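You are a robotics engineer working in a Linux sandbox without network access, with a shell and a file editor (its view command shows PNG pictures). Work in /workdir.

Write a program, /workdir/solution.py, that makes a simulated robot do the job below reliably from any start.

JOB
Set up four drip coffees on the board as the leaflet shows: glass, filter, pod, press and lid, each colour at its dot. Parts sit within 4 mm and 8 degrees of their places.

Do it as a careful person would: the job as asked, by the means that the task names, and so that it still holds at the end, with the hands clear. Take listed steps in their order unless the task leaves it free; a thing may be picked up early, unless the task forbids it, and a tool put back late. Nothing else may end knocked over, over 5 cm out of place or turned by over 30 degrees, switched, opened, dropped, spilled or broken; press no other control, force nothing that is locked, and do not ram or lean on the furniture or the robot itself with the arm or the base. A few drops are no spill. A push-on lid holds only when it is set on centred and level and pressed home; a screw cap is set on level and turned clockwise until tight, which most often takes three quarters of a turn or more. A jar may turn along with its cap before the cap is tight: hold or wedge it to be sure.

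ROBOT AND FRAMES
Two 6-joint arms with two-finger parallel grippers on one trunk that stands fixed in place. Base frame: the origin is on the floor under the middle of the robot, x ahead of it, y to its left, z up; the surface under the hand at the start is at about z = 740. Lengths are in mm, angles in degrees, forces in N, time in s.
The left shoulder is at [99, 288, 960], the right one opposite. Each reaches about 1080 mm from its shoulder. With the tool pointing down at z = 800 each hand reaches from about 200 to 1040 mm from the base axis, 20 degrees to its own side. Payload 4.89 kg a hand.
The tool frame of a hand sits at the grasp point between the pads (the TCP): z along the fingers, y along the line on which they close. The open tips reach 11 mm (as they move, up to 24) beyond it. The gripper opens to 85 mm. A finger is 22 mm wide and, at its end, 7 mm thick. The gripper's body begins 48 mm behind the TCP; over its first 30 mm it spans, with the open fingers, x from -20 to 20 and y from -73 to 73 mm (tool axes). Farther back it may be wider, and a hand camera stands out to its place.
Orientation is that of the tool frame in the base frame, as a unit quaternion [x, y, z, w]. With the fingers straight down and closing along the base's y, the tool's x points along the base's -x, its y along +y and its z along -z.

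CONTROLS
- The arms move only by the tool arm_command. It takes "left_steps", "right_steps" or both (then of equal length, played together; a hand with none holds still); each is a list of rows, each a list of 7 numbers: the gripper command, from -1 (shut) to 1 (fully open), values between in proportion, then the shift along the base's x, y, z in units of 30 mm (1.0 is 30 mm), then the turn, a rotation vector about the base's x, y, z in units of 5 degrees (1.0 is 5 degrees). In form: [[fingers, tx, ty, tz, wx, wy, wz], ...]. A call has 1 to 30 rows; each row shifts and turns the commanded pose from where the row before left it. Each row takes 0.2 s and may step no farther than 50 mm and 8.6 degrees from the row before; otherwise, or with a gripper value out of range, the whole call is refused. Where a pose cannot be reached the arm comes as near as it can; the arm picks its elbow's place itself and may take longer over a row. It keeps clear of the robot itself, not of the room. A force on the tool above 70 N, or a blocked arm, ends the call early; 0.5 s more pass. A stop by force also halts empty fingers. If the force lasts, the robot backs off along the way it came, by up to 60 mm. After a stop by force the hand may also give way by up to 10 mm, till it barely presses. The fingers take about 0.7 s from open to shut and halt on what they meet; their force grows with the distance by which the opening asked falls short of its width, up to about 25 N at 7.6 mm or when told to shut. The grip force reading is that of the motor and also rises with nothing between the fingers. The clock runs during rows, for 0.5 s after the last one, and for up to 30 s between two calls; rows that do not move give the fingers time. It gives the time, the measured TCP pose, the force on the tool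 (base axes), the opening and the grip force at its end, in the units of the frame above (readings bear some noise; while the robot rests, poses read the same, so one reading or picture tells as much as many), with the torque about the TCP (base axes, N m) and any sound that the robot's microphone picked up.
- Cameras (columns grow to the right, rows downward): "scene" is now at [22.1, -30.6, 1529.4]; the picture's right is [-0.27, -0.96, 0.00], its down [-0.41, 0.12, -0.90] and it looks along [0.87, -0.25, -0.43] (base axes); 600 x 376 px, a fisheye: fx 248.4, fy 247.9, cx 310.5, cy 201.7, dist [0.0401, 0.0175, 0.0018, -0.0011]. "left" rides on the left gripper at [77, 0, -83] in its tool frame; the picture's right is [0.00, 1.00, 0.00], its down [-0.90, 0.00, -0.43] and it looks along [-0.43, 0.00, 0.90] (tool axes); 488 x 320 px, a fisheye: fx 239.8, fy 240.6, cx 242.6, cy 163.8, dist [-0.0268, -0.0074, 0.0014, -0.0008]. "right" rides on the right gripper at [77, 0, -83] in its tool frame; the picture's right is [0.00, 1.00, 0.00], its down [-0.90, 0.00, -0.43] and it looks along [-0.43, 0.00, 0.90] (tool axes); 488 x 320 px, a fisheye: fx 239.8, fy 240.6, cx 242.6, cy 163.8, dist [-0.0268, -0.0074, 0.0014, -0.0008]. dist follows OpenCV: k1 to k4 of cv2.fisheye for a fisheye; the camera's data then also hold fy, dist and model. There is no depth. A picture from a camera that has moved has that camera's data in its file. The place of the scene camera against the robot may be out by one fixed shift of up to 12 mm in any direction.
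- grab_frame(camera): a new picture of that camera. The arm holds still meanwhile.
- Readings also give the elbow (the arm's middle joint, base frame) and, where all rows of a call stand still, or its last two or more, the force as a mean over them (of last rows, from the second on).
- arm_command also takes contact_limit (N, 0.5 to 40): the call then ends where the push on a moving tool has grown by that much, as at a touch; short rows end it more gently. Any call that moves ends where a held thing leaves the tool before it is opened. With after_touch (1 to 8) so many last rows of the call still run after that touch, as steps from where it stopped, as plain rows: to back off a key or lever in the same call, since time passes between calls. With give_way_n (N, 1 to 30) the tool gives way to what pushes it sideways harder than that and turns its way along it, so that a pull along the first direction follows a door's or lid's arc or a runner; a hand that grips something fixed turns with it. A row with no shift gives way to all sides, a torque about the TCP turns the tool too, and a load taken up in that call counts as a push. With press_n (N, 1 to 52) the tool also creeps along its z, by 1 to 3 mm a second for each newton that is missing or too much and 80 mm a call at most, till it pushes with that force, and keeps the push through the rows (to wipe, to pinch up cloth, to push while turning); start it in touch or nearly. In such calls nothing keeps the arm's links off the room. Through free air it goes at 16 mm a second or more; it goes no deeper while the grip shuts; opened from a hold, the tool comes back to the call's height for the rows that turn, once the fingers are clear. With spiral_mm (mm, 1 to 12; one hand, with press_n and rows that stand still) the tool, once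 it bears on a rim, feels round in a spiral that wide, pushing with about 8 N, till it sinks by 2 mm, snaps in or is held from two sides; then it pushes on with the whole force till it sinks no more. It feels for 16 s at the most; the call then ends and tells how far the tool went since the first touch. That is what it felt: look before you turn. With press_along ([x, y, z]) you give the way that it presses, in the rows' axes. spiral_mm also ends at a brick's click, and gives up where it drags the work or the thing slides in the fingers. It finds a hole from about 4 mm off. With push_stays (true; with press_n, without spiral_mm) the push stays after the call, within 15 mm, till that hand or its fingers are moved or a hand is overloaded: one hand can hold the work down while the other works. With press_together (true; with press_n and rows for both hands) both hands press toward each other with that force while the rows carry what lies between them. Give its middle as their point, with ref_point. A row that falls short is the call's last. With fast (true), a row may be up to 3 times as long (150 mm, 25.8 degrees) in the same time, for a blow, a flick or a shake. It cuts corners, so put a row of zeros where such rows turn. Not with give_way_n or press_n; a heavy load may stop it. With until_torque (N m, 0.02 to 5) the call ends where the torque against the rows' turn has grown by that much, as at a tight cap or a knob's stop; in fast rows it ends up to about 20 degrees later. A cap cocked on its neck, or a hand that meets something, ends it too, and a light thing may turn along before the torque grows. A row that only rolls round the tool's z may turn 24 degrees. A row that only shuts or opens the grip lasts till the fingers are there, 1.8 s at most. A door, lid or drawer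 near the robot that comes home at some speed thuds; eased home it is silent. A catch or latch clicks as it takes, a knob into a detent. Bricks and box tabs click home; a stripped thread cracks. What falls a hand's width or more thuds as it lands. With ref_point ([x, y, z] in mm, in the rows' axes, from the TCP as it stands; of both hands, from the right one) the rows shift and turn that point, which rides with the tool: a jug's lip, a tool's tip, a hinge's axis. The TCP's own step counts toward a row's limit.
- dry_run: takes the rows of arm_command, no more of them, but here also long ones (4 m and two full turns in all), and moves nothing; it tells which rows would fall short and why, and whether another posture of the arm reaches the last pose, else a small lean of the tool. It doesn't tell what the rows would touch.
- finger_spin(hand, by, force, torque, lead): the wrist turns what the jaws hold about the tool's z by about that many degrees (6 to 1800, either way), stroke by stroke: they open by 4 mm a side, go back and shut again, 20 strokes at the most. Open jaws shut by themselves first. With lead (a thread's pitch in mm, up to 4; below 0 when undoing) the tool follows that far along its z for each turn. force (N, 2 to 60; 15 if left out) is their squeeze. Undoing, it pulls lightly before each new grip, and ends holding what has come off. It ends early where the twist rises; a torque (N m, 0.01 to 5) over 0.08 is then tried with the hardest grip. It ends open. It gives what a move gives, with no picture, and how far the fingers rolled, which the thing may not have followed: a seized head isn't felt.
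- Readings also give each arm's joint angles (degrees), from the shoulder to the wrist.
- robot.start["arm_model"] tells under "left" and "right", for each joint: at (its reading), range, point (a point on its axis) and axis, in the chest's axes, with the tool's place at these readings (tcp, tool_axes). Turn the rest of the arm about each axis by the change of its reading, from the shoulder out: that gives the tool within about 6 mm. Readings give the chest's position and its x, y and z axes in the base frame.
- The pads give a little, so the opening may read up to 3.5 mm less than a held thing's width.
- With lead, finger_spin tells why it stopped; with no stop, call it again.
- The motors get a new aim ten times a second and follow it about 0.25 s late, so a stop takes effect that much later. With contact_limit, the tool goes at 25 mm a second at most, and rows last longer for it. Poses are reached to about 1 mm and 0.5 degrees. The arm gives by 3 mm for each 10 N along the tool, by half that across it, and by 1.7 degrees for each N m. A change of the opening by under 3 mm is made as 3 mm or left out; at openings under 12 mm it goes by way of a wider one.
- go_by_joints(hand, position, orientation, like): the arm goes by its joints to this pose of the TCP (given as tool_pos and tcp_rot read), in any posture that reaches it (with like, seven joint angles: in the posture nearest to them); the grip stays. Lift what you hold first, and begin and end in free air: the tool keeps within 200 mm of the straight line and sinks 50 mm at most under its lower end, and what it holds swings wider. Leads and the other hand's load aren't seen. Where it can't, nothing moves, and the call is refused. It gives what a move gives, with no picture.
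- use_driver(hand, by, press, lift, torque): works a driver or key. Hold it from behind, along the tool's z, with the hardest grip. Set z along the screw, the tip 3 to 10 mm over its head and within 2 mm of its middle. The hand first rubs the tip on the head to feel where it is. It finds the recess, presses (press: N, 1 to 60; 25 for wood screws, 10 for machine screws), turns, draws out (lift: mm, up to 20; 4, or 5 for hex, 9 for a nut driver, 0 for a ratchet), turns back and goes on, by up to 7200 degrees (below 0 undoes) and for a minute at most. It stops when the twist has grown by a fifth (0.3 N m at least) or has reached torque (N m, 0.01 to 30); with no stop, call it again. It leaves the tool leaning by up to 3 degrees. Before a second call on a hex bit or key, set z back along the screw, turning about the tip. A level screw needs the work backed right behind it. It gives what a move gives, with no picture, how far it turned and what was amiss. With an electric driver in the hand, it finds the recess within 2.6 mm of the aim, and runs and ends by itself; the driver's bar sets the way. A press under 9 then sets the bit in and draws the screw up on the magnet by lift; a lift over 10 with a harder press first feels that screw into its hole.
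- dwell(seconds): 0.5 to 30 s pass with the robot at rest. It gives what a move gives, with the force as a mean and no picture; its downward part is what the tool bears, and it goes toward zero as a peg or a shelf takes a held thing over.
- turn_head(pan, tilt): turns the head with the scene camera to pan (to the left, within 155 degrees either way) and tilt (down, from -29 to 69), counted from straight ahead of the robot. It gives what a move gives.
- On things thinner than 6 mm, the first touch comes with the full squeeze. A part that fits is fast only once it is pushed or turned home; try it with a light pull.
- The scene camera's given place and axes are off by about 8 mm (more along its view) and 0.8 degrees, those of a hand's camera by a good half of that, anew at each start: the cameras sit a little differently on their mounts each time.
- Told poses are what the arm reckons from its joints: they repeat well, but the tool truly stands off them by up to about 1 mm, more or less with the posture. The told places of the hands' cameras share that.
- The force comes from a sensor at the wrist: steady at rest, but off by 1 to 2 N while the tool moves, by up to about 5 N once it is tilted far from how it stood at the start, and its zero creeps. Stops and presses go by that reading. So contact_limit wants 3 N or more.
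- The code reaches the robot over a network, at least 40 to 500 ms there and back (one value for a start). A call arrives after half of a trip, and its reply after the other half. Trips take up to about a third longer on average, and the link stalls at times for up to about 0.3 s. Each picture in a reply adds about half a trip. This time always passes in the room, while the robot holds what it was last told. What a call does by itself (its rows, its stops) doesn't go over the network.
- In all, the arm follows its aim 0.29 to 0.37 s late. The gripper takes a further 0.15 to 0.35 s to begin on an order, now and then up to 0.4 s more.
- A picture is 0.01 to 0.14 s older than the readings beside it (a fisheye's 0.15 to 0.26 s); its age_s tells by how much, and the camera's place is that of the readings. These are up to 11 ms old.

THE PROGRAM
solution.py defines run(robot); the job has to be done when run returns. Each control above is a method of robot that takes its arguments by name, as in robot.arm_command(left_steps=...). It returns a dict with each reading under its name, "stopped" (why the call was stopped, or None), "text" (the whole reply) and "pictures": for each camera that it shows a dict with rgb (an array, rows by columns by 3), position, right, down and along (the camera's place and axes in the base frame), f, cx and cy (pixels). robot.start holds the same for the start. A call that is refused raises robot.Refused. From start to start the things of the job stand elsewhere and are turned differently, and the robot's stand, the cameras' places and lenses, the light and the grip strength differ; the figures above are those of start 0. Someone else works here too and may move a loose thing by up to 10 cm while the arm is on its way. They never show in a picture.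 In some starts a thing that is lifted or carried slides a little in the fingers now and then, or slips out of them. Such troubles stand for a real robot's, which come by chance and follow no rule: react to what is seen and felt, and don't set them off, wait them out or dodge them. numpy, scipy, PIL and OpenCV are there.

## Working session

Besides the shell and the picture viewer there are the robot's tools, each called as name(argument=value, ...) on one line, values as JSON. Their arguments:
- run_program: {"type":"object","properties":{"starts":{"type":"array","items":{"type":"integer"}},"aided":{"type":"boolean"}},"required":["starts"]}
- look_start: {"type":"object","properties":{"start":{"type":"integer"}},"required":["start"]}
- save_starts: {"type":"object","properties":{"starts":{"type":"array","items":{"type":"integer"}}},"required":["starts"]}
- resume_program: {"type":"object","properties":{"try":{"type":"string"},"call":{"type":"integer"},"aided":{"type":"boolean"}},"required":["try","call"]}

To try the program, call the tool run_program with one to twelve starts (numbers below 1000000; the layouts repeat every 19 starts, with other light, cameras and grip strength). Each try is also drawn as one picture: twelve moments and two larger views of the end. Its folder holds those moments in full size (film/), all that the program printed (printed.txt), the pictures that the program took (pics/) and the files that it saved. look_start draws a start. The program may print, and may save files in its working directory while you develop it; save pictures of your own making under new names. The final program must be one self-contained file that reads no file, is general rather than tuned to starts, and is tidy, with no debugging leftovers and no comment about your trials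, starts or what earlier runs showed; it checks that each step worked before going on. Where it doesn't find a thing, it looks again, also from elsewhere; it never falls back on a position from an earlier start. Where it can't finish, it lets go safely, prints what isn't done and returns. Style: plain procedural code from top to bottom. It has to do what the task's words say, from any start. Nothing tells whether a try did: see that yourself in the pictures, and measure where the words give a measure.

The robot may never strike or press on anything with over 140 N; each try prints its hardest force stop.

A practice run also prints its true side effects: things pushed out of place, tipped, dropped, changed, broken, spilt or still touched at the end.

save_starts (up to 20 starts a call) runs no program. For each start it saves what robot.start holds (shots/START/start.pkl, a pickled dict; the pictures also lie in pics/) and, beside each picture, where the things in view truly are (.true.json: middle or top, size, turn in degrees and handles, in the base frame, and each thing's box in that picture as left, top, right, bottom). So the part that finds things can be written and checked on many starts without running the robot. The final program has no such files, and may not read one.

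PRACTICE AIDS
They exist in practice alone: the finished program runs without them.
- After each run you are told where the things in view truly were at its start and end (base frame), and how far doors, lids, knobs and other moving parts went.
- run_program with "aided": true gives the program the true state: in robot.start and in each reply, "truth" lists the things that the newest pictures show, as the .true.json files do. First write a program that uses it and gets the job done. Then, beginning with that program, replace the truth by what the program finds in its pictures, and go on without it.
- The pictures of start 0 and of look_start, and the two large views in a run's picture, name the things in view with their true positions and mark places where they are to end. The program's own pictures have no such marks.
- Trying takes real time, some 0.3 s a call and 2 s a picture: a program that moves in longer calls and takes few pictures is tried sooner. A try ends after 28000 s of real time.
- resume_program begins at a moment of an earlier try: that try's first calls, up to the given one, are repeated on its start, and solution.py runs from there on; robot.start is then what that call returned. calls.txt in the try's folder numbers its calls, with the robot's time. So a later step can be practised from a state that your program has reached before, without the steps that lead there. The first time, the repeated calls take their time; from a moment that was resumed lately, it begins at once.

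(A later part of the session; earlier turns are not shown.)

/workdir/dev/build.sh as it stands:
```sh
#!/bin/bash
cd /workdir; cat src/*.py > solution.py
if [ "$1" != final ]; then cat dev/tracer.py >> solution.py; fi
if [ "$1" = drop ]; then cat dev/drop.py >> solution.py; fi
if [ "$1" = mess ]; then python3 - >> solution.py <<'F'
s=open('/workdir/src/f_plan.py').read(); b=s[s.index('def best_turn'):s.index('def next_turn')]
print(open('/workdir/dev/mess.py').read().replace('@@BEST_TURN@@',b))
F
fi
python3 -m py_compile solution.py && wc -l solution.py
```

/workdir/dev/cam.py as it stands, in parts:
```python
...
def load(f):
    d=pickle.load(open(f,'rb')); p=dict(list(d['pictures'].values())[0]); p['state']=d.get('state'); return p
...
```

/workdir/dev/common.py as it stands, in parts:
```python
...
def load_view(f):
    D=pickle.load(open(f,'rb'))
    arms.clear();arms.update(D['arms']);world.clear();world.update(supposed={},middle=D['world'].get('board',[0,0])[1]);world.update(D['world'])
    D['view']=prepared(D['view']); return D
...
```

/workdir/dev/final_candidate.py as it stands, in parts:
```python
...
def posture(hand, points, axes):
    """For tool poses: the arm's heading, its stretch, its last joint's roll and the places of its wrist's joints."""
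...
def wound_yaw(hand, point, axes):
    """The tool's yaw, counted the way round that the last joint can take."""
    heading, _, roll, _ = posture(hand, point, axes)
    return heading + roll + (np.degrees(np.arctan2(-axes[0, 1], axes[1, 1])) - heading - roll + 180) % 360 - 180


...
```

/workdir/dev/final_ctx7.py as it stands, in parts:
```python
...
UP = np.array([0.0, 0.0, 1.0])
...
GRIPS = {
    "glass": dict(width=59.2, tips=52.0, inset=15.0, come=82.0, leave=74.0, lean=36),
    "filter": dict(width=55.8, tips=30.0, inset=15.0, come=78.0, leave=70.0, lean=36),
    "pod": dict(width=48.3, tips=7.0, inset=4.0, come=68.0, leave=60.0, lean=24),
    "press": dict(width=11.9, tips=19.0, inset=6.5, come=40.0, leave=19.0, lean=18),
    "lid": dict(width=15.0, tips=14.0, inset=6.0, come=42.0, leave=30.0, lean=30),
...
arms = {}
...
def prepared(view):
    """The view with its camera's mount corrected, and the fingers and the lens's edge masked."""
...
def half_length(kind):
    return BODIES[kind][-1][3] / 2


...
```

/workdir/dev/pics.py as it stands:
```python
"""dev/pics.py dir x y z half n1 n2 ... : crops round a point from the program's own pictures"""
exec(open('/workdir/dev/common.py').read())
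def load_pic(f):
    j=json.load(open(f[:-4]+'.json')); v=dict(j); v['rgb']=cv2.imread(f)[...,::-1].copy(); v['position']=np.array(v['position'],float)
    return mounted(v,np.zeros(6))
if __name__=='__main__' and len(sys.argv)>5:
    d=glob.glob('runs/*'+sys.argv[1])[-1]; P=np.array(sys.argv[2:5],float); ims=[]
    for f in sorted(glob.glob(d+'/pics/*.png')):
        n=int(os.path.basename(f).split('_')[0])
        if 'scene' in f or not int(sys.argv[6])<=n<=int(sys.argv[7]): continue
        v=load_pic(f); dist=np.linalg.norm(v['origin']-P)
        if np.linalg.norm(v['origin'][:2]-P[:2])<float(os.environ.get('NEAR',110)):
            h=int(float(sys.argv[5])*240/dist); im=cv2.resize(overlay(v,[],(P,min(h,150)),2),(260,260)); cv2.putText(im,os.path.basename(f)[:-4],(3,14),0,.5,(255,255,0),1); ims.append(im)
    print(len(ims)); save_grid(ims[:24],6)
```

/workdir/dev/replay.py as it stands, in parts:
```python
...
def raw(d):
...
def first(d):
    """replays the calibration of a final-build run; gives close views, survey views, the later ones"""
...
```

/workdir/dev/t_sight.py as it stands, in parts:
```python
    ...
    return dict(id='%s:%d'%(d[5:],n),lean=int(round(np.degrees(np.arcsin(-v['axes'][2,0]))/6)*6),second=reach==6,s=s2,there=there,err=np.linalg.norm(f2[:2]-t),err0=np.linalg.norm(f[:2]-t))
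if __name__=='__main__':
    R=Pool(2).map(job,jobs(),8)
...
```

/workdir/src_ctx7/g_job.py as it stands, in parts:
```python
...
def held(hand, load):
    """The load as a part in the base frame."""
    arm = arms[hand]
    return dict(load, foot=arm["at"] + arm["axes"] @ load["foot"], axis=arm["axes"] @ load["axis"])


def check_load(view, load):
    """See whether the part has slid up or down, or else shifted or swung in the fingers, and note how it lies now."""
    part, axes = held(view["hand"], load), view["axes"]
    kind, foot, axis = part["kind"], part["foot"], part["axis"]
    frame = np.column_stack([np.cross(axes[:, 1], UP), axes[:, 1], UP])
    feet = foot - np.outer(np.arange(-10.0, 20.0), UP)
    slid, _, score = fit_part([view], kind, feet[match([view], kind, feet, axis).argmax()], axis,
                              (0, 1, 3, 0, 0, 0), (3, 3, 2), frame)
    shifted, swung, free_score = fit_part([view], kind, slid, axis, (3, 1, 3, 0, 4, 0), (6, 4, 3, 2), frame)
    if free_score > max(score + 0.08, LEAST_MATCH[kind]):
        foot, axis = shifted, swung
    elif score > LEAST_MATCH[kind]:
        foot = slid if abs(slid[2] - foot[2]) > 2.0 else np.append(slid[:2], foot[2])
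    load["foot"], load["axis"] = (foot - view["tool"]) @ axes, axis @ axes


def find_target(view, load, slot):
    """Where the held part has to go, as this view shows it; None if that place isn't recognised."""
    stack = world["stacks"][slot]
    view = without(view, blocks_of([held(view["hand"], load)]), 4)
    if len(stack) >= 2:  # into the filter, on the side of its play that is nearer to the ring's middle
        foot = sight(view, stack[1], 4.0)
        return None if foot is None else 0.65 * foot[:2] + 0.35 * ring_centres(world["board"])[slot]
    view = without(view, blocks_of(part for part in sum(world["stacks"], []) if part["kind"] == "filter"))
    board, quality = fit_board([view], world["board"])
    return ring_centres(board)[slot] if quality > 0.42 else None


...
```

View /workdir/view/a.png

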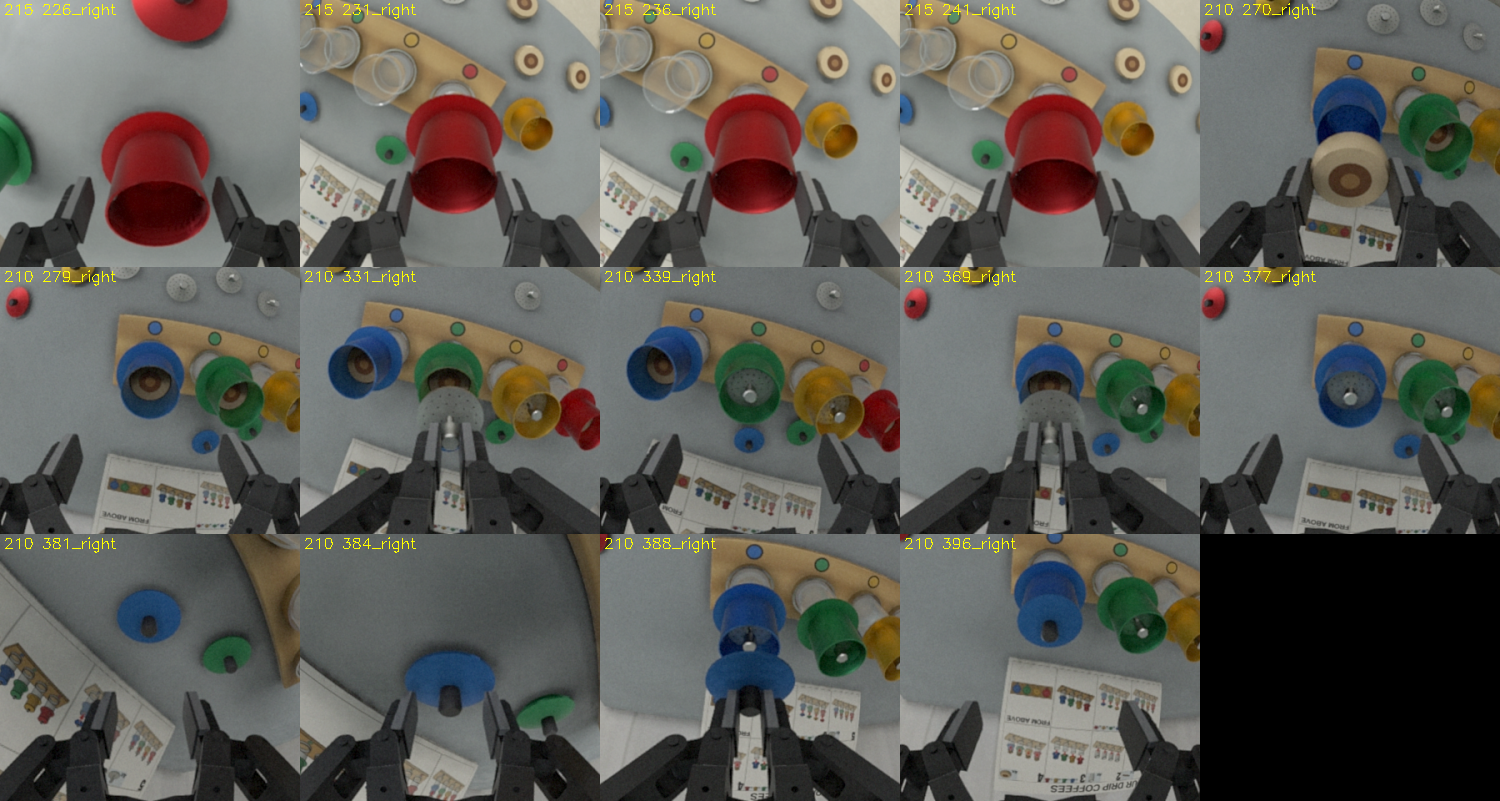

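```bash
cd /workdir && cat > dev/around.py <<'EOF'
import glob,os,sys,json,numpy as np
d='runs/'+sys.argv[1]; a,b=map(int,sys.argv[2:4])
P=[f for f in sorted(glob.glob(d+'/pics/*.png')) if not os.path.basename(f).startswith('000')]
C=[l.split() for l in open(d+'/calls.txt')]; G=[i for i,c in enumerate(C) if c[3]=='grab_frame']
print(len(P),len(G)); M=dict(zip(G,P)); sel=[i for i,f in M.items() if a<=int(os.path.basename(f)[:3])<=b]
print(' '.join('[%s@%s call %s]'%(os.path.basename(M[i])[:-4],C[i][1],C[i][0]) if i in M else '%.1f'%(float(C[i][1])-float(C[i-1][1])) for i in range(sel[0],sel[-1]+1)))
EOF
python3 dev/around.py 026_start215 220 260; python3 dev/around.py 026_start215 118 135; python3 dev/around.py 026_start215 524 540; python3 dev/around.py 026_start206 320 335;  python3 dev/around.py 026_start212 45 62; cat src/b_motion.py
```

```text
175 175
[223_right@396.4 call 185] 1.6 4.1 [226_right@402.7 call 188] 2.7 3.7 4.3 [231_right@413.9 call 192] 1.8 1.7 2.1 1.4 [236_right@421.4 call 197] 1.6 1.7 1.4 1.4 [241_right@427.9 call 202] 1.6 1.6 1.2 1.4 1.6 4.4 7.2 1.5 2.2 1.4 1.7 1.9 1.8 3.0 3.1 [259_left@463.9 call 218] [260_right@464.7 call 219]
175 175
[118_left@199.2 call 92] 1.6 4.0 [121_left@205.3 call 95] 2.7 2.3 1.4 1.2 3.5 2.3 [129_left@219.2 call 102] [130_right@219.8 call 103] 2.1 [133_left@222.5 call 105] [134_right@223.2 call 106]
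175 175
[524_right@991.3 call 469] 1.6 4.1 [527_right@997.4 call 472] 2.8 2.8 1.8 1.3 1.3 2.9 2.1 [535_left@1012.9 call 480] [536_right@1013.6 call 481] 3.0 [538_left@1017.0 call 483] [539_right@1017.8 call 484]
128 128
[320_right@538.8 call 278] 2.3 3.9 [323_right@545.4 call 281] 1.9 2.1 1.2 1.2 3.2 2.0 [331_left@557.3 call 288] [332_right@557.8 call 289] 2.0 [334_left@560.2 call 291] [335_right@560.8 call 292]
129 129
[045_right@59.5 call 38] 1.0 3.8 [049_right@64.4 call 41] 2.3 1.5 1.0 0.9 3.8 1.7 [058_left@75.7 call 48] [059_right@75.9 call 49] 1.6 [061_left@77.6 call 51] [062_right@77.8 call 52]


# ---------------------------------------------------------------- moving the arms

def about_z(angle):
    return Rotation.from_euler("z", angle, degrees=True).as_matrix()


def tool_axes(yaw, lean=0.0):
    """Fingers down and jaws level; the camera trails the heading yaw, the tips lean towards it."""
    return about_z(yaw) @ Rotation.from_euler("y", 180.0 - lean, degrees=True).as_matrix()


def tip_reach(opening):
    """How far the fingertips stand beyond the TCP at this opening."""
    return np.sqrt(57.15 ** 2 - (opening / 2 - 5.0) ** 2) - 32.0


def posture(hand, points, axes):
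    """For tool poses: the arm's heading, its stretch, its last joint's roll and the places of its wrist's joints."""
    side = HANDS[hand]
    shoulder = SHOULDER * (1, side, 1)
    wrist = points - WRIST_BEHIND * axes[..., 2] - shoulder
    aside = np.arcsin(WRIST_ASIDE / np.maximum(np.hypot(wrist[..., 0], wrist[..., 1]), WRIST_ASIDE))
    heading = np.arctan2(wrist[..., 1], wrist[..., 0]) + side * aside
    across = np.stack([-np.sin(heading), np.cos(heading), 0 * heading], -1)
    link = np.cross(axes[..., 2], across)
    link /= np.linalg.norm(link, axis=-1, keepdims=True)
    joints = np.stack([wrist - WRIST_LINK * link + share * side * WRIST_ASIDE * across for share in (0, 0.5, 1)], -2)
    roll = np.arctan2(-(axes[..., 1] * link).sum(-1), -(axes[..., 0] * link).sum(-1))
    return np.degrees(heading), np.linalg.norm(joints[..., 2, :], axis=-1), np.degrees(roll), joints + shoulder


def arm_spheres(hand, opening, points, axes):
    """For tool poses: centres and radii of spheres around the pads (the first eight), the hand and the wrist."""
    face, tip = opening / 2, tip_reach(opening)
    finger = [(-6.5, face + 3.5, tip - 4, 5.5), (6.5, face + 3.5, tip - 4, 5.5), (0, face + 5, tip - 17, 12),
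              (0, face + 7, tip - 34, 13), (0, face + 15, tip - 54, 18), (0, max(face + 9, 42), -66, 23)]
    body = [(0, 0, -85, 40), (0, 0, -130, 42), (0, 0, -185, 46), (0, 0, -WRIST_BEHIND, 60),
            (77, 0, -95, 26), (50, 0, -95, 24), (-45, 0, -90, 23)]
    spheres = np.array([(x, side * y, z, radius) for x, y, z, radius in finger for side in (-1, 1)] + body, float)
    centres = points[:, None] + spheres[:, :3] @ axes.transpose(0, 2, 1)
    return np.concatenate([centres, posture(hand, points, axes)[3]], 1), np.append(spheres[:, 3], [58.0] * 3)


def side_room(centres, radii):
    """For each pose: how far its spheres stay clear of the walls that may stand beyond the table's ends."""
    return FREE_ASIDE - (abs(centres[..., 1] - world["middle"]) + radii).max(1)


def within_reach(hand, points, axes, most=MOST_STRETCH):
    """The points, drawn in towards the shoulder where the arm is too short for them."""
    heading, stretch, _, _ = posture(hand, points, axes)
    inwards = -np.stack([np.cos(np.radians(heading)), np.sin(np.radians(heading)), 0 * heading], -1)
    return points + inwards * 1.1 * np.maximum(stretch - most, 0.0)[..., None]


def wound_yaw(hand, point, axes):
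    """The tool's yaw, counted the way round that the last joint can take."""
    heading, _, roll, _ = posture(hand, point, axes)
    return heading + roll + (np.degrees(np.arctan2(-axes[0, 1], axes[1, 1])) - heading - roll + 180) % 360 - 180


def route(hand, point, axes, step):
    """Poses from the arm's present aim, itself included, to this pose: straight, as far as reach and room allow."""
    def poses(shares):
        frames = about_z(np.interp(shares, (0, 1), yaws)[:, None]) @ Slerp((0, 1), tilts)(shares).as_matrix()
        points = within_reach(hand, start + np.outer(shares, point - start), frames, most)
        points[:, 1] += HANDS[hand] * np.minimum(side_room(*arm_spheres(hand, 85.0, points, frames)), 0.0)
        return points, frames

    start, start_axes = arms[hand]["aim"]
    most = max(posture(hand, start, start_axes)[1], posture(hand, point, axes)[1], MOST_STRETCH)
    yaws = wound_yaw(hand, start, start_axes), wound_yaw(hand, point, axes)
    tilts = Rotation.from_matrix([about_z(-yaws[0]) @ start_axes, about_z(-yaws[1]) @ axes])
    turn = abs(yaws[1] - yaws[0]) + np.degrees((tilts[0].inv() * tilts[1]).magnitude())
    length = 100.0 * np.linalg.norm(np.diff(poses(np.linspace(0.0, 1.0, 101))[0], axis=0), axis=1).max()
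    return poses(np.linspace(0.0, 1.0, int(max(length / step, turn / 8.0)) + 2))


def rows_to(hand, point, axes, step):
    points, frames = route(hand, point, axes, step)
    turns = Rotation.from_matrix(frames[1:] @ frames[:-1].transpose(0, 2, 1)).as_rotvec(degrees=True)
    fingers = np.full(len(turns), arms[hand]["asked"] / 42.5 - 1.0)
    return np.column_stack([fingers, np.diff(points, axis=0) / 30.0, turns / 5.0]).tolist()


def note(reply):
    """Keep the readings of a reply."""
    for hand, arm in arms.items():
        arm["at"] = np.array(reply[hand + "_tool_pos"], float)
        arm["axes"] = Rotation.from_quat(reply[hand + "_tcp_rot"]).as_matrix()
        arm["opening"] = float(reply[hand + "_opening"])


def move(robot, goals, step=45.0, **options):
    """Go straight to goals, {hand: (point, axes)}; tells whether the hands got there without a stop."""
    rows = {hand: rows_to(hand, *goal, step) for hand, goal in goals.items()}
    length = max(len(r) for r in rows.values())
    for r in rows.values():
        r += [[r[0][0]] + [0.0] * 6] * (length - len(r))
    for first in range(0, length, 30):
        reply = robot.arm_command(**{hand + "_steps": r[first:first + 30] for hand, r in rows.items()}, **options)
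        note(reply)
        if reply["stopped"]:
            break
    arrived = True
    for hand, (point, axes) in goals.items():
        arm = arms[hand]
        there = np.linalg.norm(arm["at"] - point) < 6.0 and np.trace(axes.T @ arm["axes"]) > 2.997
        there = there and not reply["stopped"]
        arm["aim"] = (point, axes) if there else (arm["at"], arm["axes"])
        arrived = arrived and there
    return arrived


def rise(robot, hand, by):
    point, axes = arms[hand]["aim"]
    return move(robot, {hand: (within_reach(hand, point + by * UP, axes), axes)}, step=20.0)


def feel_to(robot, hand, point, axes, limit=6.0, step=5.0):
    """Go slowly to a pose, but stop at a touch; tells whether the hand got there untouched."""
    return move(robot, {hand: (point, axes)}, step=step, contact_limit=limit)


def set_fingers(robot, hand, opening):
    arms[hand]["asked"] = opening
    note(robot.arm_command(**{hand + "_steps": [[opening / 42.5 - 1.0] + [0.0] * 6]}))


def camera_pose(place, yaw, lean):
    """The tool pose that puts the hand's camera at place."""
    axes = tool_axes(yaw, lean)
    return np.asarray(place, float) - axes @ CAMERA_AT, axes
```

```bash
cd /workdir && cat src/f_plan.py | sed -n 1,215p
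```

```text
# ---------------------------------------------------------------- choosing hands and poses

def obstacles(but=()):
    """The rings and all known and supposed parts but these, as upright cylinders (x, y, radius, top)."""
    things = [(*centre, RING_RADIUS + 2.0, TABLE_Z + RING_TOP) for centre in ring_centres(world["board"])]
    for part in known_parts() + list(world["supposed"].values()):
        if not any(part is other for other in but):
            foot, axis = part["foot"], part["axis"]
            for _, radius, bottom, top in BODIES[part["kind"]]:
                heights = [top] if abs(axis[2]) > 0.99 else np.linspace(bottom, top, 5)[1:-1]
                reach = radius * np.hypot(*axis[:2]) + (top - bottom) * (axis[2] < -0.99)
                things += [(x, y, radius, z + reach) for x, y, z in foot + np.outer(heights, axis)]
    return np.array(things)


def distances(points, things):
    """How far points are from the nearest of these cylinders, of the board and of the leaflet; below 0 inside."""
    def outside(a, b):
        return np.where((a > 0) & (b > 0), np.hypot(a, b), np.maximum(a, b))

    x, y, z = (points[..., i, None] for i in range(3))
    to_things = outside(np.hypot(x - things[:, 0], y - things[:, 1]) - things[:, 2], z - things[:, 3]).min(-1)
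    height, lean = points[..., 2] - TABLE_Z, np.radians(LEAFLET_LEAN)
    behind, along = ((points[..., :2] - world["board"][:2]) @ way for way in board_axes(world["board"]))
    edges = outside(abs(behind - BOARD_MIDDLE) - BOARD_HALF[0], abs(along) - BOARD_HALF[1])
    behind, along = ((points[..., :2] - world["leaflet"][:2]) @ way for way in board_axes(world["leaflet"]))
    faces = (abs(behind - LEAFLET_RIDGE) - LEAFLET_RIDGE) * np.cos(lean) + height * np.sin(lean)
    return np.min([to_things, outside(edges, height - BOARD_TOP), outside(faces, abs(along) - LEAFLET_HALF)], 0)


def hold_costs(hand, opening, points, axes, things, least_room=3.0):
    """What it costs to have the hand at each of these poses; infinite where it can't be there."""
    centres, radii = arm_spheres(hand, opening, points, axes)
    room = np.minimum((distances(centres, things) - radii).min(1), (centres[..., 2] - radii - TABLE_Z)[:, 8:].min(1))
    room = np.minimum(room, side_room(centres, radii))
    _, stretch, roll, _ = posture(hand, points, axes)
    raised = posture(hand, np.column_stack([points[:, :2], np.full(len(points), TABLE_Z + 250.0)]), axes)[1]
    cost = 0.05 * np.maximum(22.0 - room, 0) ** 2 + 0.003 * np.maximum(raised - 760.0, 0) ** 2 + 0.01 * abs(roll)
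    for point, jaws in world["bumps"]:
        cost += 40.0 * (np.linalg.norm(points - point, axis=1) < 20.0) * (abs(axes[..., 1] @ jaws) > 0.94)
    fits = (room > least_room) & (np.maximum(stretch, raised - 25.0) < MOST_STRETCH) & (abs(roll) < MOST_ROLL)
    return np.where(fits, cost, np.inf)


def hold_point(kind, foot, axes):
    """Where the TCP is when a tool with these axes holds an upright part whose foot is here."""
    grip, down = GRIPS[kind], axes[..., 2]
    height = grip["tips"] - grip["inset"] * down[..., 2:] + 11.0 * abs(axes[..., 2:, 0])
    return foot + height * UP - (tip_reach(grip["width"]) - grip["inset"]) * down


def best_hold(hand, kind, foot, lean, opening, things):
    """The cost and the tool's axes of the best way to hold an upright part here at this lean."""
    axes = tool_axes(np.arange(-180.0, 180.0, 7.5)[:, None], lean)
    costs = hold_costs(hand, opening, hold_point(kind, foot, axes), axes, things)
    return costs.min(), axes[costs.argmin()]


def best_carries(parts, slots):
    """For each of these upright parts of one kind and each slot: the cheapest way to carry it there."""
    kind = parts[0]["kind"]
    grip = GRIPS[kind]
    rings = ring_centres(world["board"])
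    ends = [(part["foot"], grip["come"], obstacles([part])) for part in parts]
    ends += [(np.append(rings[slot], TABLE_Z + release_height(kind)), grip["leave"], obstacles(world["stacks"][slot]))
             for slot in slots]
    carries = [[{"cost": np.inf} for _ in slots] for _ in parts]
    for hand, lean in itertools.product(HANDS, range(-grip["lean"], grip["lean"] + 1, 6)):
        holds = [best_hold(hand, kind, foot, lean, opening, things) for foot, opening, things in ends]
        for i, j in itertools.product(range(len(parts)), range(len(slots))):
            (take_cost, take_axes), (put_cost, put_axes) = holds[i], holds[len(parts) + j]
            cost = (take_cost + put_cost + 10.0 * (lean / grip["lean"]) ** 2 + (lean < 0)
                    + 0.004 * np.linalg.norm(parts[i]["foot"][:2] - rings[slots[j]]))
            if cost < carries[i][j]["cost"]:
                carries[i][j] = dict(cost=cost, hand=hand, part=parts[i], slot=slots[j], take=take_axes, put=put_axes)
    return carries


def release_height(kind):
    """The height of a part's foot when it is let go; the fingers don't fit into the filter, so a pod slides in."""
    return ENTRIES[kind] - GRIPS[kind]["tips"] if kind == "pod" else SEATS[kind]


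def next_carry(kind, slots):
    """Pair the upright parts of a kind with the slots, and give the pair to do now: the hardest that can be done."""
    parts = [part for part in world["loose"] if part["kind"] == kind and stands(part)]
    if not parts:
        return None
    carries = best_carries(parts, slots)
    costs = np.array([[min(carry["cost"], 1e3) if part["colour"] in ("plain", world["colours"][slot]) else 1e4
                       for carry, slot in zip(row, slots)] for row, part in zip(carries, parts)])
    pairs = [(i, j) for i, j in zip(*linear_sum_assignment(costs)) if costs[i, j] < 1e3]
    if not pairs:
        return None
    i, j = max(pairs, key=lambda pair: costs[pair])
    return carries[i][j]


def free_places(part, count=10):
    """Places in the area where the parts stood at first that have the most room for this part."""
    places = ground_grid(*table_area(), 20.0).reshape(-1, 2)
    places = places[world["area"].find_simplex(places) >= 0]
    rooms = distances(np.column_stack([places, np.full(len(places), TABLE_Z)]), obstacles([part]))
    chosen = []
    for place in places[np.argsort(-rooms)[:max((rooms > 70.0).sum(), 1)]]:
        if len(chosen) < count and all(np.linalg.norm(place - other) > 55.0 for other in chosen):
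            chosen.append(place)
    return chosen


def side_load(part, tilt, lean, inset):
    """The part as the load of a hand at this lean that grips it while it is tilted along the hand's heading."""
    kind, axes, axis = part["kind"], tool_axes(0.0, lean), tilted(tilt)
    if tilt == 0.0:
        offset, width = hold_point(kind, 0.0, axes), GRIPS[kind]["width"]
    else:
        height, width = SIDE_GRIPS[kind][int(axes[:, 2] @ axis > 0.0)]
        offset = height * axis - (tip_reach(width) - inset) * axes[:, 2]
    return dict(part, foot=-offset @ axes, axis=axis @ axes, width=width)


def load_costs(hand, load, feet, axes, things, spare):
    """What it costs to be round the load with its foot at these places, the jaws wider than it by spare."""
    points, opening = feet - axes @ load["foot"], min(load["width"] + spare, 85.0)
    lowest = points[:, 2] - abs(axes[:, 2]) @ (11.0, opening / 2 + 7.0, tip_reach(load["width"]))
    costs = hold_costs(hand, opening, points, axes, things, -2.0) + 60.0 * (1.0 + axes[:, 2, 2]) ** 2
    return np.where((lowest > TABLE_Z + 2.5) & (axes[:, 2, 2] < -0.55), costs + 40.0 * abs(axes[:, 2, 1]), np.inf)


def side_takes(part, things):
    """All ways to take a part across its axis, as (cost, hand, axes, spare, load, tilt plus lean)."""
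    kind, axis = part["kind"], part["axis"]
    tilt, heading = np.degrees([np.arccos(np.clip(axis[2], -1.0, 1.0)), np.arctan2(axis[1], axis[0])])
    if abs(axis[2]) > 0.9:
        sides, rolls = [(180.0 * (axis[2] < 0), heading)], np.arange(-180.0, 180.0, 15.0)
    else:
        sides, rolls = [(tilt, heading), (-tilt, heading + 180.0)], np.arange(-24.0, 25.0, 8.0)
    rolls = Rotation.from_rotvec(np.outer(rolls, axis), degrees=True).as_matrix()
    for hand, (tilt, yaw), lean in itertools.product(HANDS, sides, range(-54, 55, 6)):
        if tilt != 0.0 or abs(lean) <= GRIPS[kind]["lean"]:
            axes, takes = rolls @ tool_axes(yaw, lean), []
            for inset, spare, extra in ((13.0, 20.0, 0.0), (6.0, 20.0, 4.0), (5.0, 9.0, 12.0)):
                load = side_load(part, tilt, lean, inset)
                costs = load_costs(hand, load, part["foot"], axes, things, spare) + extra
                costs[abs(axes[:, 2, 1]) > 0.3 * spare / (inset + 9.0) + 0.03] = np.inf
                takes.append((costs.min(), hand, axes[costs.argmin()], spare, load, tilt + lean))
            yield min(takes, key=lambda way: way[0])


def best_turn(part):
    """The best way to take a part and set it down in the open: upright if one grip can do that, else on its side."""
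    kind, things = part["kind"], obstacles([part])
    places, yaws = map(np.array, zip(*itertools.product(free_places(part), np.arange(-180.0, 180.0, 15.0))))
    options, best = [], None
    for way, lean in itertools.product(side_takes(part, things), range(-54, 55, 6)):
        tilt = (way[5] - lean + 180.0) % 360.0 - 180.0
        if abs(tilt) <= SAFE_TILTS[kind]:
            options.append((way[0] + 8.0 * (tilt / SAFE_TILTS[kind]) ** 2, way, lean, tilt))
        elif abs(abs(tilt) - RESTS[kind][0]) <= 3.0 and not stands(part):
            options.append((way[0] + 50.0, way, lean, tilt))
    for cost, (_, hand, take_axes, spare, load, _), lean, tilt in sorted(options, key=lambda option: option[0]):
        if cost >= (best["cost"] if best else np.inf):
            break
        axes = tool_axes(yaws[:, None], lean)
        feet = np.array([resting_foot(kind, place, axis) for place, axis in zip(places, axes @ load["axis"])])
        costs = cost + load_costs(hand, load, feet, axes, things, 14.0)
        costs += 0.02 * np.linalg.norm(feet - part["foot"], axis=1)
        if abs(tilt) > SAFE_TILTS[kind]:  # it has to be taken again from there
            next_grips = [(side_load(part, side * abs(tilt), -42.0 * side, 6.0), feet,
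                           tool_axes(yaws[:, None] + 180.0 * (side * tilt < 0), -42.0 * side)) for side in (-1, 1)]
            costs += np.min([load_costs(taker, *grip, things, 20.0) for taker in HANDS for grip in next_grips], 0)
        if costs.min() < (best["cost"] if best else np.inf):
            best = dict(cost=costs.min(), hand=hand, part=part, take=take_axes, offset=-take_axes @ load["foot"],
                        width=load["width"], spare=spare, put=axes[costs.argmin()], place=places[costs.argmin()])
    return best


def next_turn(kind):
    """How to set a loose part of this kind upright in the open, or else how to get a neighbour out of its way."""
    for part in (part for part in world["loose"] if part["kind"] == kind):
        for near in sorted(world["loose"], key=lambda other: np.linalg.norm(middle(other) - middle(part)))[:4]:
            turn = best_turn(near) if np.linalg.norm(middle(near) - middle(part)) < 130.0 else None
            if turn:
                return turn
    return None


def viewpoints(point, slant):
    """The two best poses, as (hand, TCP, axes), from which to see a point from close by and from different sides."""
    things, yaws, options, chosen = obstacles(), np.arange(-180.0, 180.0, 15.0), [], []
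    for hand, distance, lean in itertools.product(HANDS, (165.0, 200.0, 240.0, 290.0), (0.0, 15.0, 30.0)):
        axes = tool_axes(yaws[:, None], lean)
        points = point - axes @ (CAMERA_AT + distance * tilted(-slant))
        costs = hold_costs(hand, 85.0, points, axes, things, 15.0) + 0.1 * distance + 0.2 * lean
        options += [(cost, hand, at, frame) for cost, at, frame in zip(costs, points, axes) if cost < np.inf]
    while options and len(chosen) < 2:
        chosen.append(min(options, key=lambda option: option[0])[1:])
        options = [(cost + 15.0 * (hand != chosen[-1][0]), hand, at, frame) for cost, hand, at, frame in options
                   if frame[:, 1] @ chosen[-1][2][:, 1] < 0.3]
    return chosen


def travel_height(hand, point, axes, load=None):
    """The height of the TCP at which the hand and its load pass over everything on the way to this pose."""
    points, frames = route(hand, point, axes, 20.0)
    centres, radii = arm_spheres(hand, arms[hand]["opening"], points, frames)
    if load:
        rims = np.concatenate(blocks_of([load]))[::2]
        centres = np.concatenate([centres, points[:, None] + rims @ frames.transpose(0, 2, 1)], 1)
        radii = np.append(radii, np.zeros(len(rims)))
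    centres, things = centres - points[:, None] * UP, obstacles()
    lowest = TABLE_Z + BODIES["glass"][0][3] + 22.0 - (centres[..., 2] - radii).min()
    heights = lowest + np.arange(0.0, 260.0, 8.0)
```

```bash
cd /workdir && cp solution.py dev/final_candidate.py && cat > /tmp/q.py <<'EOF'
exec(open('/workdir/dev/replay.py').read())
for v in raw('runs/026_start215'):
    if 220<=v['id']<=245 or 280<=v['id']<=320:
        h,s,r,_=posture(v['hand'],v['tool'],v['axes'])
        print(v['id'],v['hand'],v['tool'].round(1),'z',v['axes'][:,2].round(2),'yaw %.0f'%wound_yaw(v['hand'],v['tool'],v['axes']),'head %.0f stretch %.0f roll %.0f'%(h,s,r))
EOF
python3 /tmp/q.py
```

```text
223 right [ 710.7 -415.2  864.9] z [-0. -0. -1.] yaw -15 head -11 stretch 557 roll -4
226 right [ 710.4 -414.7  789.7] z [-0. -0. -1.] yaw -15 head -11 stretch 542 roll -4
231 right [654.3  96.3 969.5] z [ 0. -0. -1.] yaw 30 head 31 stretch 721 roll -2
236 right [652.3  98.1 947.4] z [ 0. -0. -1.] yaw 30 head 31 stretch 714 roll -2
241 right [652.6  97.1 958.1] z [-0.01 -0.   -1.  ] yaw 30 head 31 stretch 718 roll -1
280 right [ 728.9 -416.9  845.2] z [ 0. -0. -1.] yaw -15 head -11 stretch 569 roll -4
284 right [ 714.5 -384.3  845.7] z [ 0.  0. -1.] yaw 60 head -9 stretch 556 roll 69
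287 right [ 702.2 -408.9  865.2] z [ 0.01 -0.   -1.  ] yaw 7 head -11 stretch 547 roll 19
291 right [ 701.9 -409.   789.9] z [ 0. -0. -1.] yaw 7 head -11 stretch 531 roll 19
295 right [653.3  98.1 970.1] z [ 0. -0. -1.] yaw 30 head 31 stretch 722 roll -1
303 right [653.2  97.7 950.5] z [ 0.01  0.   -1.  ] yaw 30 head 31 stretch 713 roll -1
307 right [ 664.  -553.   865.2] z [ 0.   -0.01 -1.  ] yaw -23 head -25 stretch 524 roll 2
310 right [ 663.4 -552.6  789.6] z [ 0.   -0.01 -1.  ] yaw -23 head -25 stretch 507 roll 2
314 right [651.7 -97.6 968.4] z [ 0.  0. -1.] yaw 30 head 17 stretch 613 roll 13
```

```bash
cd /workdir && sed -n 215,260p src/f_plan.py; cat > solution.py <<'EOF'
def run(robot):
    s = robot.start
    print({k: s[k] for k in s if k.startswith("right") or k == "stopped"})
    print(s["text"][:400])
EOF
```

```text
    heights = lowest + np.arange(0.0, 260.0, 8.0)
    rooms = np.array([(distances(centres + height * UP, things) - radii).min() for height in heights])
    return heights[(np.minimum(rooms, 20.0) - 0.03 * (heights - lowest)).argmax()]


def travel(robot, hand, point, axes, load=None):
    """Rise as far as needed, cross over and come down to this pose; tells whether the hand got there."""
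    height = travel_height(hand, point, axes, load)
    start, start_axes = arms[hand]["aim"]
    if start[2] < height - 2.0:
        if not move(robot, {hand: (within_reach(hand, np.append(start[:2], height), start_axes), start_axes)}, 30.0):
            return False
    if point[2] > height - 2.0:
        return move(robot, {hand: (point, axes)})
    over = within_reach(hand, np.append(point[:2], height), axes)
    return move(robot, {hand: (over, axes)}) and feel_to(robot, hand, point, axes)
```

resume_program(try="026_start215", call=194)

```text
start 215: the program ran to its end; ended at 418 s after 0 calls; force stops 0; side effects: phin filter1 is still touched; picture: runs/027_start215/film.png
truly, at the start (base frame, mm): coffee glass middle [766.0, 181.0, 783.0], turned 178.0 degrees; drip filter middle [710.0, -413.0, 771.0], turned 172.0 degrees; coffee pod middle [511.0, 380.0, 749.0], turned -89.0 degrees; filter press middle [500.0, 11.0, 756.0], turned -5.0 degrees; filter lid middle [601.0, -369.0, 754.0], turned -20.0 degrees; coffee glass middle [799.0, -296.0, 783.0], turned -30.0 degrees; drip filter middle [621.0, 224.0, 771.0], turned -92.0 degrees; coffee pod middle [496.0, 263.0, 749.0], turned -118.0 degrees; filter press middle [490.0, -81.0, 756.0], turned 17.0 degrees; filter lid middle [504.0, -390.0, 754.0], turned -91.0 degrees; coffee glass middle [841.0, 265.0, 783.0], turned -77.0 degrees; drip filter middle [663.0, -553.0, 771.0], turned -81.0 degrees; coffee pod middle [535.0, 168.0, 749.0], turned -86.0 degrees; filter press middle [510.0, -158.0, 756.0], turned -86.0 degrees; filter lid middle [790.0, 47.0, 754.0], turned 113.0 degrees; coffee glass middle [927.0, -401.0, 783.0], turned -145.0 degrees
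truly, at the end (base frame, mm): coffee glass middle [652.0, -2.0, 801.0], turned 45.0 degrees; drip filter middle [650.0, 94.0, 873.0], turned -149.0 degrees; coffee pod middle [511.0, 380.0, 749.0], turned -89.0 degrees; filter press middle [500.0, 11.0, 756.0], turned -5.0 degrees; filter lid middle [601.0, -369.0, 754.0], turned -20.0 degrees; coffee glass middle [653.0, -197.0, 801.0], turned 6.0 degrees; drip filter middle [621.0, 224.0, 771.0], turned -92.0 degrees; coffee pod middle [496.0, 263.0, 749.0], turned -118.0 degrees; filter press middle [490.0, -81.0, 756.0], turned 17.0 degrees; coffee glass middle [653.0, 96.0, 801.0], turned -92.0 degrees; coffee pod middle [535.0, 168.0, 749.0], turned -86.0 degrees; filter press middle [510.0, -158.0, 756.0], turned -86.0 degrees; filter lid middle [790.0, 47.0, 754.0], turned 113.0 degrees; coffee glass middle [653.0, -99.0, 801.0], turned -130.0 degrees; drip filter middle [653.0, -196.0, 867.0], turned -156.0 degrees; coffee pod middle [461.0, 110.0, 749.0], turned 110.0 degrees
{'stopped': "stopped in row 2 (right hand): the force on the tool changed by as much as was asked; the commanded pose now lies on the row's line, as far along as the tool got", 'right_tool_pos': [653.6, 96.1, 917.3], 'right_tcp_rot': [-0.257, 0.966, 0.0, 0.002], 'right_wrist_force': [0.5, 1.2, 2.1], 'right_ft_torque': [0.0, 0.0, 0.02], 'right_opening': 55.7, 'right_gripper_force': 40.3, 'right_joint angles': [31.2, 44.3, 0.0, 61.3, 105.7, 90.1, 1.4], 'right_elbow': [310.1, -259.9, 1264.1], "right joints allow a turn about the tool's z of": [170.0, -170.0]}
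clock: 417.4
left_tool_pos: [378.8, 518.8, 1039.4]
left_tcp_rot: [0.002, 1.0, 0.002, -0.003]
left_wrist_force: [-0.8, 0.5, 0.9]
left_ft_torque: [-0.05, -0.11, 0.0]
left_opening: 85.1
left_gripper_force: 0.1
left_joint angles: [-40.6, -25.1, 0.0, 124.4, 99.2, 90.4, -40.8]
left_elbow: [-72.0, 298.0, 1344.9]
right_tool_pos: [653.6, 96.1, 917.3]
right_tcp_rot: [-0.257, 0.966, 0.0, 0.002]
right_wrist_f
```

resume_program(try="026_start215", call=195)

```text
start 215: the program ran to its end; ended at 420 s after 0 calls; force stops 0; side effects: phin filter1 is still touched; picture: runs/028_start215/film.png
truly, at the start (base frame, mm): coffee glass middle [766.0, 181.0, 783.0], turned 178.0 degrees; drip filter middle [710.0, -413.0, 771.0], turned 172.0 degrees; coffee pod middle [511.0, 380.0, 749.0], turned -89.0 degrees; filter press middle [500.0, 11.0, 756.0], turned -5.0 degrees; filter lid middle [601.0, -369.0, 754.0], turned -20.0 degrees; coffee glass middle [799.0, -296.0, 783.0], turned -30.0 degrees; drip filter middle [621.0, 224.0, 771.0], turned -92.0 degrees; coffee pod middle [496.0, 263.0, 749.0], turned -118.0 degrees; filter press middle [490.0, -81.0, 756.0], turned 17.0 degrees; filter lid middle [504.0, -390.0, 754.0], turned -91.0 degrees; coffee glass middle [841.0, 265.0, 783.0], turned -77.0 degrees; drip filter middle [663.0, -553.0, 771.0], turned -81.0 degrees; coffee pod middle [535.0, 168.0, 749.0], turned -86.0 degrees; filter press middle [510.0, -158.0, 756.0], turned -86.0 degrees; filter lid middle [790.0, 47.0, 754.0], turned 113.0 degrees; coffee glass middle [927.0, -401.0, 783.0], turned -145.0 degrees
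truly, at the end (base frame, mm): coffee glass middle [652.0, -2.0, 801.0], turned 45.0 degrees; drip filter middle [650.0, 94.0, 873.0], turned -149.0 degrees; coffee pod middle [511.0, 380.0, 749.0], turned -89.0 degrees; filter press middle [500.0, 11.0, 756.0], turned -5.0 degrees; filter lid middle [601.0, -369.0, 754.0], turned -20.0 degrees; coffee glass middle [653.0, -197.0, 801.0], turned 6.0 degrees; drip filter middle [621.0, 224.0, 771.0], turned -92.0 degrees; coffee pod middle [496.0, 263.0, 749.0], turned -118.0 degrees; filter press middle [490.0, -81.0, 756.0], turned 17.0 degrees; filter lid middle [504.0, -390.0, 754.0], turned -91.0 degrees; coffee glass middle [652.0, 97.0, 801.0], turned -92.0 degrees; drip filter middle [663.0, -553.0, 771.0], turned -81.0 degrees; coffee pod middle [535.0, 168.0, 749.0], turned -86.0 degrees; filter press middle [510.0, -158.0, 756.0], turned -86.0 degrees; filter lid middle [790.0, 47.0, 754.0], turned 113.0 degrees; coffee glass middle [653.0, -99.0, 801.0], turned -130.0 degrees
{'stopped': None, 'right_tool_pos': [652.7, 96.2, 917.5], 'right_tcp_rot': [-0.257, 0.966, -0.002, 0.002], 'right_wrist_force': [0.7, 0.6, 2.5], 'right_mean force': [0.28, 0.96, 1.54], 'right_ft_torque': [-0.06, -0.06, 0.02], 'right_opening': 55.7, 'right_gripper_force': 39.8, 'right_joint angles': [31.3, 44.2, 0.0, 61.3, 105.7, 90.3, 1.5], 'right_elbow': [310.0, -260.0, 1264.1], "right joints allow a turn about the tool's z of": [170.0, -170.0]}
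clock: 419.5
left_tool_pos: [378.8, 518.8, 1039.4]
left_tcp_rot: [0.002, 1.0, 0.002, -0.003]
left_wrist_force: [-0.8, 0.5, 0.8]
left_mean force: [-0.9, 0.51, 0.84]
left_ft_torque: [-0.05, -0.12, 0.01]
left_opening: 85.1
left_gripper_force: 0.1
left_joint angles: [-40.6, -25.1, 0.0, 124.4, 99.2, 90.4, -40.8]
left_elbow: [-71.9, 298.1, 1344.9]
right_tool_pos: [652.7, 96.2, 917.5]
right_tcp_rot: [-0.
```

```bash
cd /workdir && dev/build.sh final && diff solution.py dev/final_candidate.py && echo restored; ls -d runs/02[78]*; cat runs/02[78]*/printed.txt
```

```text
1611 solution.py
restored
runs/027_start215
runs/028_start215
{'stopped': "stopped in row 2 (right hand): the force on the tool changed by as much as was asked; the commanded pose now lies on the row's line, as far along as the tool got", 'right_tool_pos': [653.6, 96.1, 917.3], 'right_tcp_rot': [-0.257, 0.966, 0.0, 0.002], 'right_wrist_force': [0.5, 1.2, 2.1], 'right_ft_torque': [0.0, 0.0, 0.02], 'right_opening': 55.7, 'right_gripper_force': 40.3, 'right_joint angles': [31.2, 44.3, 0.0, 61.3, 105.7, 90.1, 1.4], 'right_elbow': [310.1, -259.9, 1264.1], "right joints allow a turn about the tool's z of": [170.0, -170.0]}
clock: 417.4
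left_tool_pos: [378.8, 518.8, 1039.4]
left_tcp_rot: [0.002, 1.0, 0.002, -0.003]
left_wrist_force: [-0.8, 0.5, 0.9]
left_ft_torque: [-0.05, -0.11, 0.0]
left_opening: 85.1
left_gripper_force: 0.1
left_joint angles: [-40.6, -25.1, 0.0, 124.4, 99.2, 90.4, -40.8]
left_elbow: [-72.0, 298.0, 1344.9]
right_tool_pos: [653.6, 96.1, 917.3]
right_tcp_rot: [-0.257, 0.966, 0.0, 0.002]
right_wrist_f
{'stopped': None, 'right_tool_pos': [652.7, 96.2, 917.5], 'right_tcp_rot': [-0.257, 0.966, -0.002, 0.002], 'right_wrist_force': [0.7, 0.6, 2.5], 'right_mean force': [0.28, 0.96, 1.54], 'right_ft_torque': [-0.06, -0.06, 0.02], 'right_opening': 55.7, 'right_gripper_force': 39.8, 'right_joint angles': [31.3, 44.2, 0.0, 61.3, 105.7, 90.3, 1.5], 'right_elbow': [310.0, -260.0, 1264.1], "right joints allow a turn about the tool's z of": [170.0, -170.0]}
clock: 419.5
left_tool_pos: [378.8, 518.8, 1039.4]
left_tcp_rot: [0.002, 1.0, 0.002, -0.003]
left_wrist_force: [-0.8, 0.5, 0.8]
left_mean force: [-0.9, 0.51, 0.84]
left_ft_torque: [-0.05, -0.12, 0.01]
left_opening: 85.1
left_gripper_force: 0.1
left_joint angles: [-40.6, -25.1, 0.0, 124.4, 99.2, 90.4, -40.8]
left_elbow: [-71.9, 298.1, 1344.9]
right_tool_pos: [652.7, 96.2, 917.5]
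right_tcp_rot: [-0.
```

```bash
cd /workdir && cat > dev/t_slide.py <<'EOF'
exec(open('/workdir/dev/replay.py').read())
from multiprocessing import Pool
s=open('/workdir/src_ctx7/g_job.py').read(); exec(s[s.index('def check_load'):s.index('def find_target')].replace('check_load','old_check'))
def job(f):
    D=pickle.load(open(f,'rb'))
    if D['caller']!='put': return None
    D=load_view(f); v=D['view']; L=D['loc']['load']; out=[]
    for fn in (old_check,check_load):
        l=dict(L); fn(v,l); out.append(held(v['hand'],l)['foot']-held(v['hand'],L)['foot'])
    return f,L['kind'],out
if __name__=='__main__':
    R=[r for r in Pool(2).map(job,sorted(glob.glob('runs/01[2-9]_*/v*.pkl')+glob.glob('runs/02[2-4]_*/v*.pkl')),20) if r]
    print(len(R),'loads; differing:')
    for f,k,(a,b) in R:
        if np.linalg.norm(a-b)>0.5: print(f,k,a.round(1),b.round(1))
    print('slides',sorted((round(float(b[2])),k) for f,k,(a,b) in R if abs(b[2])>5))
    d='runs/026_start215'; first(d); V={v['id']:v for v in raw(d)}
    for i in (231,236,241,295):
        v=prepared(dict(V[i],opening=55.7)); arms['right'].update(at=v['tool'],axes=v['axes'])
        L=dict(kind='filter',colour='red',foot=np.array([0,0,49.7]),axis=np.array([0,0,-1.]))
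        for fn in (old_check,check_load):
            l=dict(L); fn(v,l); print(i,fn.__name__,l['foot'].round(1),l['axis'].round(2))
EOF
python3 - <<'EOF'
p='/workdir/src/g_job.py'; s=open(p).read()
s=s.replace("feet = foot - np.outer(np.arange(-10.0, 20.0), UP)","feet = foot - np.outer(np.arange(-10.0, 2 * half_length(kind) - GRIPS[kind][\"tips\"] + 3.0), UP)")
open(p,'w').write(s)
EOF
diff src/g_job.py src_ctx7/g_job.py; time python3 dev/t_slide.py
```

```text
247c247
<     feet = foot - np.outer(np.arange(-10.0, 2 * half_length(kind) - GRIPS[kind]["tips"] + 3.0), UP)
---
>     feet = foot - np.outer(np.arange(-10.0, 20.0), UP)
783 loads; differing:
runs/013_start148/v0167.pkl glass [0.1 0.1 0. ] [0.1 0.1 2.5]
slides [(-18, 'filter'), (-10, 'filter'), (-8, 'glass'), (-6, 'press'), (6, 'filter')]
231 old_check [ 0.   0.  49.7] [-0.  0. -1.]
231 check_load [ 4.6  1.  78.7] [-0.09  0.   -1.  ]
236 old_check [ 0.   0.  49.7] [-0. -0. -1.]
236 check_load [ 4.8  0.6 78.4] [-0.1 -0.  -1. ]
241 old_check [-0.  -0.  49.7] [-0. -0. -1.]
241 check_load [ 3.4  0.5 78.8] [-0.09  0.   -1.  ]
295 old_check [ 0.  -0.  49.7] [-0.  0. -1.]
295 check_load [ 0.  -0.  49.7] [-0.  0. -1.]
real	0m55.673s
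user	1m23.144s
sys	0m7.851s
```

```bash
cd /workdir && cp dev/final_candidate.py dev/final_run026.py && dev/build.sh final && awk 'length>120' solution.py | wc -l && diff solution.py dev/final_run026.py
```

```text
1611 solution.py
0
1439c1439
<     feet = foot - np.outer(np.arange(-10.0, 2 * half_length(kind) - GRIPS[kind]["tips"] + 3.0), UP)
---
>     feet = foot - np.outer(np.arange(-10.0, 20.0), UP)
```

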